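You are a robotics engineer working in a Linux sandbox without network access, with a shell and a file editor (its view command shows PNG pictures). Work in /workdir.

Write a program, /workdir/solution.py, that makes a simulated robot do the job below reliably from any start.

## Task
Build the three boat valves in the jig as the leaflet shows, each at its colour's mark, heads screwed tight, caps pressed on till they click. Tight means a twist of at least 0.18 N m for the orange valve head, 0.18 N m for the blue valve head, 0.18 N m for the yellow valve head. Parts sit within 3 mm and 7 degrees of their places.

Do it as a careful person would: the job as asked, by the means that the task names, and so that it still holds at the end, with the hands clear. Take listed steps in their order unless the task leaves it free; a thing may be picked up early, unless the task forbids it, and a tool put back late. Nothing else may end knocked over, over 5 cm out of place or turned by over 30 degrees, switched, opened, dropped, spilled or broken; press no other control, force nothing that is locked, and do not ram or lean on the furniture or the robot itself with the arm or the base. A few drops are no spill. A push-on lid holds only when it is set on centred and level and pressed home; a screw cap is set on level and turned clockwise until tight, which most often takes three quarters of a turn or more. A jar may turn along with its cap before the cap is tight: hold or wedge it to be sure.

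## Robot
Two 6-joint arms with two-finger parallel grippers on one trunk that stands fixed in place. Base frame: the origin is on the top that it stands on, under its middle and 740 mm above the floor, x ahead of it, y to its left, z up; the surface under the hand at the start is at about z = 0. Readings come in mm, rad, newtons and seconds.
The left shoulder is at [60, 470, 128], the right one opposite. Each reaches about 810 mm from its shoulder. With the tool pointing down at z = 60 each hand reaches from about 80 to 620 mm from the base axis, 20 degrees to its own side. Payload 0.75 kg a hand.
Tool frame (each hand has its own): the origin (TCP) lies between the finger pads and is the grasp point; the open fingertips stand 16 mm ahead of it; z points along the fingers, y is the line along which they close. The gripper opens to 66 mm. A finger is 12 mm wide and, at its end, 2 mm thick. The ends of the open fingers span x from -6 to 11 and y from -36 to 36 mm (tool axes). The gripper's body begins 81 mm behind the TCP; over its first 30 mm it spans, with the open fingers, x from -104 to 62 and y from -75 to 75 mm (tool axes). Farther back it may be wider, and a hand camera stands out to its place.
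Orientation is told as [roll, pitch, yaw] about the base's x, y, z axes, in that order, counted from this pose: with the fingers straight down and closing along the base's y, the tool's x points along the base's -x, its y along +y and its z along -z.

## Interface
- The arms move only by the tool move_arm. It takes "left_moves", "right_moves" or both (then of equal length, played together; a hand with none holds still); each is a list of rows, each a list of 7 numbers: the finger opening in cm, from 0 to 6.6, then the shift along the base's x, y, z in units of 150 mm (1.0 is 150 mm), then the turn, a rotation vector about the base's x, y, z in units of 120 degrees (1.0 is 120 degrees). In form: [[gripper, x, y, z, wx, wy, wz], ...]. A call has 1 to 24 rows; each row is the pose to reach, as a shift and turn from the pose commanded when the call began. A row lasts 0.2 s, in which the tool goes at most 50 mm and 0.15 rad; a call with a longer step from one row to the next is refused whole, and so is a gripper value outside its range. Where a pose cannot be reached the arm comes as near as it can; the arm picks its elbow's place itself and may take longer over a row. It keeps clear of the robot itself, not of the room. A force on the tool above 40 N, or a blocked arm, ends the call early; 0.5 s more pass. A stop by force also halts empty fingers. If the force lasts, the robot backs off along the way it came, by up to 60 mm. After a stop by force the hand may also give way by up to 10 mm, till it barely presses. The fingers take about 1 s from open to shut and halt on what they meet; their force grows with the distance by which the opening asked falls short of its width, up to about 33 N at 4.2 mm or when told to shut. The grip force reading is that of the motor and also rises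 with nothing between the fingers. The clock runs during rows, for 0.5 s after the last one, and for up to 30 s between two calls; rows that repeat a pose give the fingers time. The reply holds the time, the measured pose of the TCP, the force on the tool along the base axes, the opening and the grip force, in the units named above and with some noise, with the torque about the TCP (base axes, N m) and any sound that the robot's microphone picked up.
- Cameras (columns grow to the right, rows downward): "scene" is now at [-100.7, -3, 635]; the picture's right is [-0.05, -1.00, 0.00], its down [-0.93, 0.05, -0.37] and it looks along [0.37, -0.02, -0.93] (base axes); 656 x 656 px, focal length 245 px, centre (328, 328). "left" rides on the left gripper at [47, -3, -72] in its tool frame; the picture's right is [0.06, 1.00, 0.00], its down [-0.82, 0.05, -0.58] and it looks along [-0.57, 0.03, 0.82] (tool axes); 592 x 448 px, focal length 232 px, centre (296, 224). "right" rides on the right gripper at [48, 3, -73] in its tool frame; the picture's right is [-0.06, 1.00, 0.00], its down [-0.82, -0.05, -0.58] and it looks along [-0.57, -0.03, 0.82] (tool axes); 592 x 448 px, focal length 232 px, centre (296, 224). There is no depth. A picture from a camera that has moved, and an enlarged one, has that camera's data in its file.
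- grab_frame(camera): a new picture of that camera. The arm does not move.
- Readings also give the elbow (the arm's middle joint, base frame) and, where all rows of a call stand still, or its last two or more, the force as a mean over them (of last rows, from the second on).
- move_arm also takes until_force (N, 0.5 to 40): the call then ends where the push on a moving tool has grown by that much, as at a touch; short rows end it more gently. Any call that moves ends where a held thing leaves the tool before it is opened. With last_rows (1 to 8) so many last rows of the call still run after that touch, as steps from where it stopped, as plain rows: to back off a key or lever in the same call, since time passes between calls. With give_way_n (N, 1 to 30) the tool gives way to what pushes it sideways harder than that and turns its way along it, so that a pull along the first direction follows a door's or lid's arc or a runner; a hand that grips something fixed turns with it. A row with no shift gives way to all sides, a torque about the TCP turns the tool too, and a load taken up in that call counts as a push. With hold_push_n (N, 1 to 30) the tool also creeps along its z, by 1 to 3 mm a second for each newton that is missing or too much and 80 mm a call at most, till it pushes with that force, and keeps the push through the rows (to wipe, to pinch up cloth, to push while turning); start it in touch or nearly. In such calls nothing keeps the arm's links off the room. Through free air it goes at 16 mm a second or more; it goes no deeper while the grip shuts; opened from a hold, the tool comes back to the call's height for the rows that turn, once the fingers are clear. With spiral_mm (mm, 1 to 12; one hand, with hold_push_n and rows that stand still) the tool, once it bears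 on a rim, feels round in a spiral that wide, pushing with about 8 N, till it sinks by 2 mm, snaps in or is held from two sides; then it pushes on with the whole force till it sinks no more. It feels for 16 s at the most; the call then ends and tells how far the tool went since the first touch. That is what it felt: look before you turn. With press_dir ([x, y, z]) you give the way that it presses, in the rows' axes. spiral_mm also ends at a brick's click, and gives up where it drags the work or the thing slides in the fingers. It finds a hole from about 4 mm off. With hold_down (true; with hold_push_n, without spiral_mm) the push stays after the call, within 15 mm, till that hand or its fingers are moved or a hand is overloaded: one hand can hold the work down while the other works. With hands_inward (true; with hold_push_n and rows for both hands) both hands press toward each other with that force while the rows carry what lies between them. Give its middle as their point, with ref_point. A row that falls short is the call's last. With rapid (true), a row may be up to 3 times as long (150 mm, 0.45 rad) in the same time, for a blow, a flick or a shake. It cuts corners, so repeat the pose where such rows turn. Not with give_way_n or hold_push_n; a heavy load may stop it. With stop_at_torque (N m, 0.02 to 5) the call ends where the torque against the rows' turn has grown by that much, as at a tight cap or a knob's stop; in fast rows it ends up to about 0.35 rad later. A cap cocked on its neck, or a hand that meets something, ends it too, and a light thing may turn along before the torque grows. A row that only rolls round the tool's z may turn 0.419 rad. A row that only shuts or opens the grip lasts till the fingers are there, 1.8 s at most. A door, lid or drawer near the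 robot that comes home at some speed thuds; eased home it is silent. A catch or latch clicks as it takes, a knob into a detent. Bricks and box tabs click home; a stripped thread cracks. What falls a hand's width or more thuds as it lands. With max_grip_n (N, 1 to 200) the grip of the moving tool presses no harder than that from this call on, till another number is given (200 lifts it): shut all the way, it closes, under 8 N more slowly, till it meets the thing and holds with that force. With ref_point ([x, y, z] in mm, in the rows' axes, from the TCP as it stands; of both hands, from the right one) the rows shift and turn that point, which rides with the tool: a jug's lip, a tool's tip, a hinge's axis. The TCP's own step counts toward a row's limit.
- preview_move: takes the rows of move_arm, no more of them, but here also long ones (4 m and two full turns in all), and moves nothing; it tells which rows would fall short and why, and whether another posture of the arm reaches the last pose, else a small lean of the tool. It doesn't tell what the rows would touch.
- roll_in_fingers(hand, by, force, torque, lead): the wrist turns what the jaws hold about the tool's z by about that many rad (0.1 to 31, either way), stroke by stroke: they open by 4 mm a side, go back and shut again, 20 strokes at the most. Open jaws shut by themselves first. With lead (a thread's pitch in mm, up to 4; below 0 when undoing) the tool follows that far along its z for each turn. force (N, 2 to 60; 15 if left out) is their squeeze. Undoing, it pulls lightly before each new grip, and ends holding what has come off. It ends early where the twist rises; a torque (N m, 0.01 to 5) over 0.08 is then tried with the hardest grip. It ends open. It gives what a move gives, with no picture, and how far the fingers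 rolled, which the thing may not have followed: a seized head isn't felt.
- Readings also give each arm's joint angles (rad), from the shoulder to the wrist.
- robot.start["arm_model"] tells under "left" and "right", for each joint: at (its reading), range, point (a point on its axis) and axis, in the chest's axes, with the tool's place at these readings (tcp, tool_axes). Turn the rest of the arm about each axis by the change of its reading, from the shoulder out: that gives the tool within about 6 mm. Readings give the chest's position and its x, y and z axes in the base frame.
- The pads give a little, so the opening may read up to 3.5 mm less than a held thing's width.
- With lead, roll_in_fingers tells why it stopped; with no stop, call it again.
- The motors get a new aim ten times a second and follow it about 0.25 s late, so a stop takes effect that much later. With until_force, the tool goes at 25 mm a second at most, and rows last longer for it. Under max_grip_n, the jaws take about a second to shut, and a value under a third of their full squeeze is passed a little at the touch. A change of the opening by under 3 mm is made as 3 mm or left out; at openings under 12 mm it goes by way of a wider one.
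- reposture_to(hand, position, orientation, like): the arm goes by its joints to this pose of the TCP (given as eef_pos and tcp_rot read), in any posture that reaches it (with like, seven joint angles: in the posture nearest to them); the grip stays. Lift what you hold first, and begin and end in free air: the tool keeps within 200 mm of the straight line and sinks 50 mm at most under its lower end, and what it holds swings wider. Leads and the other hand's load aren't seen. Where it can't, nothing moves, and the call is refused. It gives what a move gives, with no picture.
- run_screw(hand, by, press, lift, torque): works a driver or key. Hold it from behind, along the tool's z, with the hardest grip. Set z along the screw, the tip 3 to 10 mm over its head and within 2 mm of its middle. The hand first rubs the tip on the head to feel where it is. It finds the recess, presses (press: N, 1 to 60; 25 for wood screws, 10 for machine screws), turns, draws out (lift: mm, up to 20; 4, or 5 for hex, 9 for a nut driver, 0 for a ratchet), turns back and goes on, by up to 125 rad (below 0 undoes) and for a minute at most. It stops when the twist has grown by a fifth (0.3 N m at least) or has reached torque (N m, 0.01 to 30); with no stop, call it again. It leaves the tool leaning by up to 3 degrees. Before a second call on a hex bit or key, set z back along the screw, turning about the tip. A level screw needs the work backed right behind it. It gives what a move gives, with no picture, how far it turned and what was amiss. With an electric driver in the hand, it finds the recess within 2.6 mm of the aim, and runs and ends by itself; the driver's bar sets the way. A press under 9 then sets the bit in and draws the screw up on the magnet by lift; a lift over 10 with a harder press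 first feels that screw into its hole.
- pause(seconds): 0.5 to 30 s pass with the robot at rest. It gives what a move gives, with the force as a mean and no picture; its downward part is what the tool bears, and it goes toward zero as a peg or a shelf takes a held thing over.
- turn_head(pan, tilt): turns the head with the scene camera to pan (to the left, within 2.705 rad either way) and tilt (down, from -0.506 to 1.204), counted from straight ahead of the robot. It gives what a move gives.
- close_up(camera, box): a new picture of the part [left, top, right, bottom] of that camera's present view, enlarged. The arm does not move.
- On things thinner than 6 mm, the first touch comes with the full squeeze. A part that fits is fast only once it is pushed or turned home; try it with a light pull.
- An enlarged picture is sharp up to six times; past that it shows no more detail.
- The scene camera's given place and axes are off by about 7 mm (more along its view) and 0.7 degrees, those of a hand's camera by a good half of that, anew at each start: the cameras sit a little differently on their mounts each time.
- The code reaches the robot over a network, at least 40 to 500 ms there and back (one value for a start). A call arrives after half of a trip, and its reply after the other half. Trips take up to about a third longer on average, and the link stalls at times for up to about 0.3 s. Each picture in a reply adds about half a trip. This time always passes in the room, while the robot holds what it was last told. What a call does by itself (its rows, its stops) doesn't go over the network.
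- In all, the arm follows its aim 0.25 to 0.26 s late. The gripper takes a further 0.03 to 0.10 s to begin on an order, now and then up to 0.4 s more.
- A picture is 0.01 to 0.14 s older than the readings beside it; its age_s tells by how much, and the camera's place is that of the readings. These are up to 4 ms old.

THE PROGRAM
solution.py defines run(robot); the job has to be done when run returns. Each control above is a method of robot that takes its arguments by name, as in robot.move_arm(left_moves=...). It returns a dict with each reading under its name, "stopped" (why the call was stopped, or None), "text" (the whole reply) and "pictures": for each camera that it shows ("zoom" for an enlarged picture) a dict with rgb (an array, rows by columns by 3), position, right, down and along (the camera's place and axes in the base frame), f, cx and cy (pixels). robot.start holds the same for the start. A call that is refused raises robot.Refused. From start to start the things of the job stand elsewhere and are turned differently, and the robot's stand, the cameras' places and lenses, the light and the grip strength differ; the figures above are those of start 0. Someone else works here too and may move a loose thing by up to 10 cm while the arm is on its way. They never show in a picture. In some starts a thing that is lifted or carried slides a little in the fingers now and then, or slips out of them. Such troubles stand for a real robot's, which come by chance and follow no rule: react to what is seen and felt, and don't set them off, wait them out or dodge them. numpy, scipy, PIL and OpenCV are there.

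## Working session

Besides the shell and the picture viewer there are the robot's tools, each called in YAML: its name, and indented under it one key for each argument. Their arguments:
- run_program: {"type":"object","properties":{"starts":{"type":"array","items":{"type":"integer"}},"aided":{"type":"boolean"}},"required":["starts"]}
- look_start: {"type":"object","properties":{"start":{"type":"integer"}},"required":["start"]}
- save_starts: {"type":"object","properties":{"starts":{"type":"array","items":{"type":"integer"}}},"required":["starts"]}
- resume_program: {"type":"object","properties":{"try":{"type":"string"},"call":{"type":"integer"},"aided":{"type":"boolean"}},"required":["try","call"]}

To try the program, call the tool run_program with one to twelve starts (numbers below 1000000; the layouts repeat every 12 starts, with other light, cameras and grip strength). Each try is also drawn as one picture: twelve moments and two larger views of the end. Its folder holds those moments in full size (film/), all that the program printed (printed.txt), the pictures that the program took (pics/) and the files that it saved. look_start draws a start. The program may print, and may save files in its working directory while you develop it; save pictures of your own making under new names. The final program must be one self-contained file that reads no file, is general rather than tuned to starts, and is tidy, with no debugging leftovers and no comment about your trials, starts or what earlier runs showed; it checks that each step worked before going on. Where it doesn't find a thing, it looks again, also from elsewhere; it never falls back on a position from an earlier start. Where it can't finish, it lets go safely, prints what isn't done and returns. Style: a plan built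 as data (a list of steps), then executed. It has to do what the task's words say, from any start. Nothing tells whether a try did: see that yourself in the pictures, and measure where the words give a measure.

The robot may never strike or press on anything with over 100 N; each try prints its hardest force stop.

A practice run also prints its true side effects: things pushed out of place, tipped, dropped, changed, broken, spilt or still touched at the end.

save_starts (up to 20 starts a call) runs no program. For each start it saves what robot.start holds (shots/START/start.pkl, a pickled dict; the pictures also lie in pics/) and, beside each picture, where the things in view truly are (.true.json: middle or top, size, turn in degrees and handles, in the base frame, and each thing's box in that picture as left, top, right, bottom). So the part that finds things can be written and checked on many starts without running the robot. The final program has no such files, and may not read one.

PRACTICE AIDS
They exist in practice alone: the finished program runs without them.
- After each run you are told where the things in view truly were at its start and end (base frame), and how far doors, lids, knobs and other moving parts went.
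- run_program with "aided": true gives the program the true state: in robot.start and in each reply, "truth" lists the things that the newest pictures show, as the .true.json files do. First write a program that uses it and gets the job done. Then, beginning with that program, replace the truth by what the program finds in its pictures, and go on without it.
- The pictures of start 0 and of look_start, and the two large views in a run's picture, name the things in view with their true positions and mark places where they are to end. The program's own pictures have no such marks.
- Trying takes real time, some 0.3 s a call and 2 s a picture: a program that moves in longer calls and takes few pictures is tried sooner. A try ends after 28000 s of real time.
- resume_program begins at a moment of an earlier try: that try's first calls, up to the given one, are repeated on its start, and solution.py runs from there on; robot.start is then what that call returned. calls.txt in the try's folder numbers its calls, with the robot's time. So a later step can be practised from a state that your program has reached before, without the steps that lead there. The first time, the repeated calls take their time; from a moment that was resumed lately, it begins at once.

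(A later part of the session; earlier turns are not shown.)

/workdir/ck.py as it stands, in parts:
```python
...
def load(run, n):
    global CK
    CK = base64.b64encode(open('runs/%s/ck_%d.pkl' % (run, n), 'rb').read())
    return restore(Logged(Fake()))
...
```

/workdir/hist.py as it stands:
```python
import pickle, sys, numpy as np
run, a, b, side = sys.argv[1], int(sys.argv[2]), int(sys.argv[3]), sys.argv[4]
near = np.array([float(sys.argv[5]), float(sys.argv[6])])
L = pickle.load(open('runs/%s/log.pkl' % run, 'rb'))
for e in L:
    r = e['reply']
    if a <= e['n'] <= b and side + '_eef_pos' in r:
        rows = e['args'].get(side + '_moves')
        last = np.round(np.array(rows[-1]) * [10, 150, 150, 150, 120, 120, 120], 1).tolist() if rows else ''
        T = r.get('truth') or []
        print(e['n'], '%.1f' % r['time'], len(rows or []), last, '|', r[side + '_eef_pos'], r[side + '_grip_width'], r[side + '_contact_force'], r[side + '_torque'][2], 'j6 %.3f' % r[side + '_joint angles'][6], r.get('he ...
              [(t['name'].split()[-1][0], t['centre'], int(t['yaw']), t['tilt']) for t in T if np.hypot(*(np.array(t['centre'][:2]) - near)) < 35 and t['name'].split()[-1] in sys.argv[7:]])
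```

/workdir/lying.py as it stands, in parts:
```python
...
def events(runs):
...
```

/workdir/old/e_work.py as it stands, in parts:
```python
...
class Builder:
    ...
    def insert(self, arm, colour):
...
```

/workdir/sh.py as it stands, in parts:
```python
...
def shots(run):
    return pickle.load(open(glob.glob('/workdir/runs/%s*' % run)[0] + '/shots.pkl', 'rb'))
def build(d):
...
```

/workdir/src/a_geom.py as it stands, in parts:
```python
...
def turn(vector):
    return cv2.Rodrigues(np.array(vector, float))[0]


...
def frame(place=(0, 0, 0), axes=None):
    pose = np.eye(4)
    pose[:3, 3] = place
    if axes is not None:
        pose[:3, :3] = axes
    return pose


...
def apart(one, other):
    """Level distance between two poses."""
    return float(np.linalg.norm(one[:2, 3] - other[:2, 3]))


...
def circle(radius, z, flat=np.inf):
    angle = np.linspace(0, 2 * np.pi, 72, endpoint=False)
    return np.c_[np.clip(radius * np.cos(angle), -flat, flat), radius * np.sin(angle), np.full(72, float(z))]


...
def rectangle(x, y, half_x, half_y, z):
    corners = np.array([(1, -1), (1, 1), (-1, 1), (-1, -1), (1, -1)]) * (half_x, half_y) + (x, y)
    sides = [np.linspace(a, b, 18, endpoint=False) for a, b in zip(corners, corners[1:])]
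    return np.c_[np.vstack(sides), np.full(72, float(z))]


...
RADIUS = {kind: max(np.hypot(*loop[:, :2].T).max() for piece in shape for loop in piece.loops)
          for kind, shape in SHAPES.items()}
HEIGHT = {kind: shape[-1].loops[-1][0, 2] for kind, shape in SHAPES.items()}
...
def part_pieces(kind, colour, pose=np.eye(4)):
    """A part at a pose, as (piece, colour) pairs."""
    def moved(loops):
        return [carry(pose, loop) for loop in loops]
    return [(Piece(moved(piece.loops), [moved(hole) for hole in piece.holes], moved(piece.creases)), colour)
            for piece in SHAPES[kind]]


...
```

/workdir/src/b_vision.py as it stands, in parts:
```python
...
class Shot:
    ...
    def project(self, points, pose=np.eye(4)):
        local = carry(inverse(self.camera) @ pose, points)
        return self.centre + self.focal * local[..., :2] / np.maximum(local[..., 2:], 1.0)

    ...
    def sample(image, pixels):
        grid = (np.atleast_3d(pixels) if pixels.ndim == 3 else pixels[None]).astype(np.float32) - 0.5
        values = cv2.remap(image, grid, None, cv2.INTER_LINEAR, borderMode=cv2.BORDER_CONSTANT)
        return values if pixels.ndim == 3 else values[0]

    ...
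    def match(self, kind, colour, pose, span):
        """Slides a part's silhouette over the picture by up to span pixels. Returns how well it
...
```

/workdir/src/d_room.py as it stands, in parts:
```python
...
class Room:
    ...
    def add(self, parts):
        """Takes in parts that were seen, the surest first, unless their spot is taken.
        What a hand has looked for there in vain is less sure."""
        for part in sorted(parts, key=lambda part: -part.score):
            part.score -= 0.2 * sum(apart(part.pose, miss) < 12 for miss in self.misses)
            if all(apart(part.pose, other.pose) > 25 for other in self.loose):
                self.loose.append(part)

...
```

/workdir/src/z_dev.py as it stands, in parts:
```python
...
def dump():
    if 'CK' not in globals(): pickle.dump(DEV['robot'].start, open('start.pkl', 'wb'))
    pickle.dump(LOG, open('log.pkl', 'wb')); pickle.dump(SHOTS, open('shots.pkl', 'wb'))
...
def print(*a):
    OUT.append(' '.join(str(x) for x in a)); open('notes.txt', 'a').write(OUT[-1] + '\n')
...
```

```bash
cd /workdir && python3 hist.py 028_start14 1452 1465 right 0 0 | cut -c1-150; python3 - <<'E'
import pickle
L=pickle.load(open('runs/028_start14/log.pkl','rb'))
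print([e['n'] for e in L if e['reply'].get('truth')][-3:], L[1462]['reply']['text'][-400:])
print([ (k,v) for k,v in L[1420]['reply'].items() if k=='truth'])
E
```

```text
1452 1869.4 3 [0.0, -0.7, -2.9, -19.4, -1.5, 1.2, -0.1] | [270.1, -91.9, 74.2] 47.9 [-0.1, -0.4, 1.5] 0.04 j6 -0.023  []
1453 1870.5 3 [0.0, 0.6, 0.2, -1.5, 0.3, -0.2, 0.1] | [270.7, -90.9, 71.1] 47.9 [0.6, 1.1, 0.7] -0.01 j6 -0.023  []
1454 1871.7 3 [0.0, 0.4, 0.1, 4.1, 0.7, -0.5, 0.0] | [270.6, -91.5, 69.6] 47.9 [1.8, 3.1, 0.5] 0.01 j6 -0.028  []
1455 1872.8 3 [0.0, -0.4, 0.1, -0.9, -0.1, -0.2, 0.1] | [270.4, -91.7, 67.5] 47.9 [1.0, 2.7, 0.2] 0.03 j6 -0.028  []
1456 1874.0 3 [0.0, -0.1, -0.7, -7.1, -0.9, 0.2, -0.0] | [270.8, -91.9, 67.4] 47.9 [-1.2, -0.8, 0.9] 0.0 j6 -0.021  []
1457 1875.2 3 [0.0, 1.6, 1.9, 1.3, 0.4, 0.0, -0.1] | [271.2, -91.5, 67.3] 47.9 [-0.7, -0.3, 1.8] 0.01 j6 -0.023  []
1458 1876.3 3 [0.0, -1.5, -2.2, -2.7, -0.3, 0.4, -0.1] | [271.4, -90.8, 66.9] 47.9 [0.4, 0.8, 3.3] -0.01 j6 -0.030  []
1459 1877.5 3 [0.0, -0.9, -0.4, -0.8, -0.2, -0.0, -0.1] | [271.4, -91.0, 66.5] 47.9 [2.3, 2.5, 7.1] -0.01 j6 -0.030  []
1460 1878.6 3 [0.0, -0.5, -0.7, -1.0, -0.2, 0.1, -0.1] | [271.3, -91.2, 66.4] 47.9 [1.1, 2.2, 5.9] 0.02 j6 -0.030  []
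1461 1879.8 3 [0.0, -0.5, -0.7, -1.0, -0.3, 0.1, -0.1] | [271.1, -91.8, 66.3] 47.9 [0.6, -0.4, 6.7] -0.02 j6 -0.023  []
1462 1881.0 3 [0.0, -0.3, -0.3, -1.0, -0.2, 0.1, 0.1] | [271.1, -91.8, 66.3] 47.9 [0.9, 1.4, 7.5] -0.03 j6 -0.023  []
1463 1882.2 3 [0.0, -0.4, -0.4, -1.0, -0.2, 0.1, 0.1] | [271.1, -93.9, 65.3] 48.1 [-0.1, -0.9, 1.3] 0.03 j6 -0.030  []
1464 1883.4 3 [0.0, 0.9, 1.8, 27.4, 0.8, -0.4, 0.1] | [271.8, -91.5, 82.3] 48.1 [0.8, 0.2, -3.4] 0.0 j6 -0.028  []
[1396, 1397, 1398] 388.9]
right joints allow a turn about the tool's z of: [2.967, -2.967]
chest position: [0.0, -0.2, 128.0]
chest axes: [[1.0, 0.0, 0.0], [0.0, 1.0, 0.0], [0.0, 0.0, 1.0]]
head pan, tilt: [-0.002, 1.051]
stops so far: 1, the hardest at 40 N
stopped in row 3 (right hand): the force on the tool passed its limit at 40 N (the readings are from after the stop); the commanded pose is now the measured one
[('truth', [])]
```

```bash
cd /workdir && ls runs/028_start14/t20[6-9].jpg && python3 -c "
from PIL import Image
ims=[Image.open('runs/028_start14/t%d.jpg'%k) for k in (207,209)]
o=Image.new('RGB',(1184,448)); [o.paste(im,(592*i,0)) for i,im in enumerate(ims)]; o.save('/tmp/a.png')"
```

```text
runs/028_start14/t206.jpg
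runs/028_start14/t207.jpg
runs/028_start14/t208.jpg
runs/028_start14/t209.jpg
```

View /tmp/a.png

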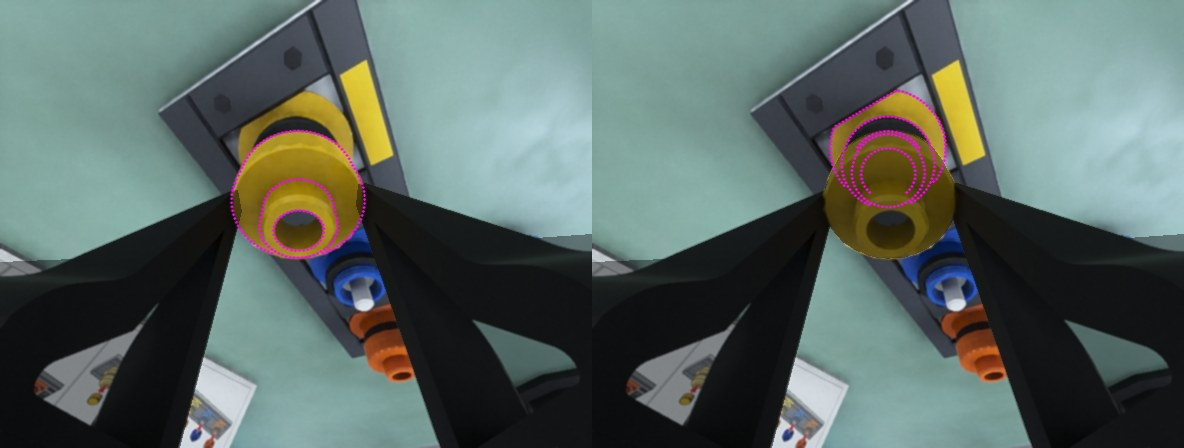

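```bash
cd /workdir && cat > /tmp/t.py <<'E'
import sys; sys.path.insert(0,'/workdir')
from lying import *
E = events(['028_start%d' % s for s in (12, 13, 14, 15, 16, 19, 20, 22)])
pickle.dump(E, open('/tmp/E.pkl','wb'))
done=set()
for e in E:
    t=e['true']
    if t and t['tilt']==180 and e['kind'] in('head','cap') and t['centre'][2]<20 and (e['run'],tuple(t['centre'])) not in done:
        done.add((e['run'],tuple(t['centre'])))
        shot,B=build(e['shots'][0]); k=e['kind']
        pose=frame((*t['centre'][:2],HEIGHT[k]),turn((np.pi,0,0)))
        s,pose=shot.match(k,e['colour'],pose,20)
        fit=shot.fit(part_pieces(k,e['colour']),pose,[5,5,1,0.01,0.01,1e-3])
        rs=np.arange(6,RADIUS[k]+2,0.25)
        prof=np.array([shot.sample(shot.rgb,shot.project(circle(r,0),fit.pose)) for r in rs])
        sl=np.linalg.norm(prof[2:]-prof[:-2],axis=2); m=np.median(sl,1)
        pk=[(rs[i+1],round(float(m[i]),1),round(float(np.quantile(sl[i],.2)),1)) for i in range(1,len(m)-1) if m[i]>m[i-1] and m[i]>m[i+1] and m[i]>2]
        print(e['run'],e['n'],k,e['colour'],'%.2f'%fit.support,[(float(a),b,c) for a,b,c in pk])
import warnings
for run in ['026_start%d'%s for s in range(4,12)]+['028_start%d' % s for s in (12, 13, 14, 15, 16, 19, 20, 22)]:
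    S=shots(run); out=[]
    for side in ('left','right'):
        a=[];j=[]
        for d in S:
            if d['side']!=side or d['part']: continue
            seals=[p for p in d['loose'] if p['kind']=='seal' and apart(p['pose'],d['tool'])<30 and d['tool'][2,3]>60]
            onjig=len(d['built']['orange'])>0 and apart(d['jig'],d['tool'])<110
            if not (seals and len(a)<2 or onjig and len(j)<2): continue
            shot,B=build(d); v=(shot.rgb*shot.balance).max(2); tab=np.median(v[(shot.masks['table']>0)&(shot.clear>0)])
            if seals:
                s,p=shot.match('seal','black',seals[0]['pose'],25); px=shot.project(circle(21,8),p); x=shot.sample(v.astype('f'),px)[shot.sample(shot.clear,px)>0]/tab; a.append(np.quantile(x,(.5,.9)) if len(x) else (0,0))
            else:
                px=shot.project(np.vstack([rectangle(0,y,25,8,20) for y in (-47.5,47.5,-135,135)]),d['jig']); x=shot.sample(v.astype('f'),px)[shot.sample(shot.clear,px)>0]/tab; j.append(np.quantile(x,(.1,.5)) if len(x) else (0,0))
        out.append('%s seal %s jig %s'%(side[0],np.round(np.ravel(a),2),np.round(np.ravel(j),2)))
    print(run[4:],*out)
E
python3 /tmp/t.py
```

```text
028_start14 987 head blue 0.96 [(6.5, 16.8, 1.9), (7.25, 18.1, 3.9), (10.75, 4.9, 3.3), (12.75, 5.2, 3.6), (14.0, 5.0, 4.2), (14.5, 4.9, 3.6), (16.0, 6.6, 1.7), (18.5, 28.6, 25.4), (23.0, 21.8, 19.0), (24.25, 25.3, 22.6)]
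028_start14 1338 head yellow 0.89 [(6.75, 10.7, 1.1), (8.75, 12.3, 2.1), (9.75, 3.5, 1.5), (11.75, 5.4, 3.3), (12.5, 5.3, 3.0), (15.0, 8.2, 5.0), (17.75, 34.4, 27.0), (18.75, 29.7, 19.5), (24.0, 37.9, 30.9)]
028_start16 1134 head orange 1.00 [(7.25, 8.1, 3.9), (7.75, 7.7, 3.0), (9.0, 4.8, 1.8), (10.0, 4.2, 2.5), (11.5, 5.1, 3.5), (12.0, 5.1, 3.7), (14.0, 5.3, 3.1), (15.5, 4.8, 3.7), (17.75, 29.9, 25.5), (24.25, 32.4, 27.2)]
028_start16 1970 cap blue 1.00 [(7.25, 3.5, 2.4), (8.0, 3.4, 2.3), (9.25, 3.5, 2.4), (10.25, 3.6, 2.1), (13.25, 23.8, 18.8), (17.5, 19.7, 16.5)]
028_start16 2134 cap blue 1.00 [(6.75, 3.6, 1.7), (8.0, 3.5, 1.7), (10.5, 4.4, 3.1), (13.0, 24.8, 21.7), (17.5, 20.4, 18.1)]
start4 l seal [0.31 0.34 0.28 0.3 ] jig [0.4  0.59 0.41 0.48] r seal [] jig []
start5 l seal [0.28 0.32 0.27 0.3 ] jig [0.36 0.59 0.35 0.46] r seal [0.31 0.35] jig [0.32 0.43 0.4  0.45]
start6 l seal [0.27 0.3  0.28 0.3 ] jig [0.34 0.49 0.38 0.48] r seal [0.29 0.37 0.31 0.36] jig [0.41 0.48 0.39 0.44]
start7 l seal [0.27 0.28 0.27 0.31] jig [0.4  0.61] r seal [0.29 0.32 0.31 0.33] jig [0.38 0.43 0.41 0.47]
start8 l seal [0.28 0.31 0.23 0.26] jig [0.37 0.56 0.37 0.47] r seal [0.3  0.33 0.32 0.34] jig [0.45 0.52 0.4  0.48]
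start9 l seal [0.24 0.27 0.28 0.3 ] jig [0.34 0.48 0.38 0.48] r seal [0.3  0.33 0.31 0.33] jig [0.51 0.62 0.56 0.62]
start10 l seal [0.27 0.32 0.27 0.29] jig [0.38 0.52 0.39 0.49] r seal [0.33 0.42] jig [0.51 0.58 0.44 0.5 ]
start11 l seal [0.23 0.27 0.27 0.3 ] jig [0.36 0.46 0.34 0.4 ] r seal [0.29 0.31] jig [0.35 0.41 0.37 0.42]
start12 l seal [0.29 0.31] jig [0.37 0.58 0.41 0.53] r seal [0.28 0.3  0.25 0.3 ] jig [0.37 0.45 0.39 0.45]
start13 l seal [0.32 0.38 0.25 0.26] jig [0.37 0.47 0.33 0.41] r seal [] jig [0.4  0.48 0.34 0.45]
start14 l seal [0.33 0.34 0.28 0.3 ] jig [0.41 0.53 0.4  0.49] r seal [0.26 0.33] jig [0.41 0.45 0.39 0.47]
start15 l seal [0.31 0.37 0.27 0.31] jig [0.4  0.56 0.39 0.48] r seal [0.31 0.33] jig [0.41 0.44 0.38 0.44]
start16 l seal [0.31 0.34 0.28 0.3 ] jig [0.41 0.51 0.42 0.52] r seal [] jig [0.39 0.46 0.51 0.57]
start19 l seal [0.31 0.37 0.32 0.36] jig [0.39 0.6  0.39 0.54] r seal [0.23 0.34 0.23 0.26] jig [0.4  0.43 0.41 0.45]
start20 l seal [0.31 0.35 0.26 0.28] jig [0.39 0.57 0.41 0.51] r seal [0.28 0.31 0.27 0.31] jig [0.39 0.46 0.39 0.47]
start22 l seal [0.3  0.34 0.28 0.3 ] jig [0.38 0.46 0.41 0.47] r seal [0.29 0.32 0.28 0.29] jig [0.5  0.58 0.41 0.5 ]
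```

```bash
cd /workdir && ls && wc -l src/*.py && cat mk.sh && cat exp_full.py && cat exp_drop.py
```

```text
an1.py
an10.py
an11.py
an12.py
an13.py
an2.py
an3.py
an4.py
an5.py
an6.py
an7.py
an8.py
an9.py
ck.py
crop.py
devlib.py
ed.py
ev.sh
exp.py
exp_drop.py
exp_full.py
hist.py
jigposes.pkl
kin.py
lagz.py
lying.py
mk.sh
mont.py
off.py
old
pics
pr.sh
replay.py
runs
sag.py
sag2.py
sh.py
shots
solution.py
src
start0
t1.py
t2.py
t3.py
t_col.py
t_creep.py
t_rect.py
t_seal.py
t_tips.py
t_top.py
t_vis.py
  179 src/a_geom.py
  389 src/b_vision.py
  253 src/c_arm.py
  160 src/d_room.py
  232 src/e_look.py
  580 src/f_work.py
  101 src/z_dev.py
 1894 total
# usage: mk.sh [exp file] [checkpoint]
cat src/[a-f]_*.py src/z_dev.py ${1:-exp.py} > solution.py
if [ -n "$2" ]; then echo "CK='$(base64 -w0 $2)'" >> solution.py; fi
python3 -c "import ast;ast.parse(open('solution.py').read())"
def run(robot):
    import builtins
    robot = Logged(robot); t0 = time.time(); failed = set()
    try:
        if 'CK' in globals(): B = restore(robot)
        else: B = DEV['B'] = Builder(robot); B.prepare(); show_state(B)
        for step in PLAN:
            built = B.room.built[step.colour]
            if step.colour in failed or any(p.kind == step.kind and (p.seated or p is not built[-1]) for p in built): continue
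            note('=====', step.kind, step.colour)
            if not B.carry_out(step): failed.add(step.colour); print('FAILED', step.kind, step.colour); B.clear_hands()
        B.clear_hands()
    except Exception: print(traceback.format_exc())
    dump()
    builtins.print('\n'.join([l for l in OUT if not l.startswith(('[', 'left', 'right', 'scene', 'leaflet', 'loose'))][-12:]), 'calls %d real %.0f' % (DEV['n'], time.time() - t0))
_rows = Arm.rows
_travel = Handler.travel
def travel_dropping(self, arm, posture, **o):
    DEV['carrying'] = arm.part is not None and DEV.get('drop')
    try: return _travel(self, arm, posture, **o)
    finally: DEV['carrying'] = False
Handler.travel = travel_dropping
_send = Arm.send
def send_dropping(self, aims, **o):
    if not DEV.get('carrying') or len(aims) < 4: return _send(self, aims, **o)
    rng, B = DEV['rng'], DEV['B']; DEV['carrying'] = DEV['drop'] = False
    off = np.array([B.room.off_jig((self.forward(a + self.offsets) @ self.held)[:3, 3]) for a in aims])
    near = np.flatnonzero(off < 30)
    k = int(rng.choice(near)) if len(near) and rng.random() < 0.75 else int(rng.integers(len(aims)))
    k = max(k - 1, 0); first = max(k - 10, 0)
    if first: _send(self, aims[:first])
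    batch = aims[first:k + 1] + [aims[min(k + 1, len(aims) - 1)]] * 3
    rows = self.rows(batch)
    for r in rows[self.side + '_moves'][k - first:]: r[0] = min(HOLDS[self.part.kind].width + 14, OPEN) / 10
    self.take(self.robot.move_arm(**rows)); self.aim, self.preload = self.joints, np.zeros(6)
    self.opening = min(HOLDS[self.part.kind].width + 14, OPEN); _send(self, [self.aim] * 3)
    at = (self.tool @ self.held)[:3, 3]; self.robot.grab_frame(camera='scene')
    c = [t for t in DEV['robot'].truth or [] if t['name'].endswith(self.part.kind) and t['name'].startswith(self.part.colour)]
    c.sort(key=lambda t: np.hypot(*(np.array(t['centre'][:2]) - at[:2])))
    print('DROP', DEV['n'], self.part, at.round(), 'off %.0f' % B.room.off_jig(at), [(t['centre'], t['tilt']) for t in c[:1]])
    raise Stopped('dropped on purpose')
Arm.send = send_dropping
def run(robot):
    import builtins
    robot = Logged(robot); t0 = time.time(); failed = set()
    try:
        if 'CK' in globals(): B = restore(robot)
        else: B = DEV['B'] = Builder(robot); B.prepare(); show_state(B)
        rng = DEV['rng'] = np.random.default_rng(int(abs(B.calibration.state).sum() * 1000))
        for step in PLAN:
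            built = B.room.built[step.colour]
            if step.colour in failed or any(p.kind == step.kind and (p.seated or p is not built[-1]) for p in built): continue
            note('=====', step.kind, step.colour); DEV['drop'] = rng.random() < {'base': 0.3, 'poppet': 0.5, 'seal': 0.5, 'head': 0.5, 'cap': 0.7}[step.kind]
            if not B.carry_out(step):
                failed.add(step.colour); print('FAILED', step.kind, step.colour)
                try: B.clear_hands()
                except Trouble as t: print('clear', t)
        B.clear_hands()
    except Exception: print(traceback.format_exc())
    dump()
    builtins.print('\n'.join([l[:150] for l in OUT if l.startswith(('DROP', 'FAILED', 'Trace'))][-14:]), 'calls %d real %.0f' % (DEV['n'], time.time() - t0))
```

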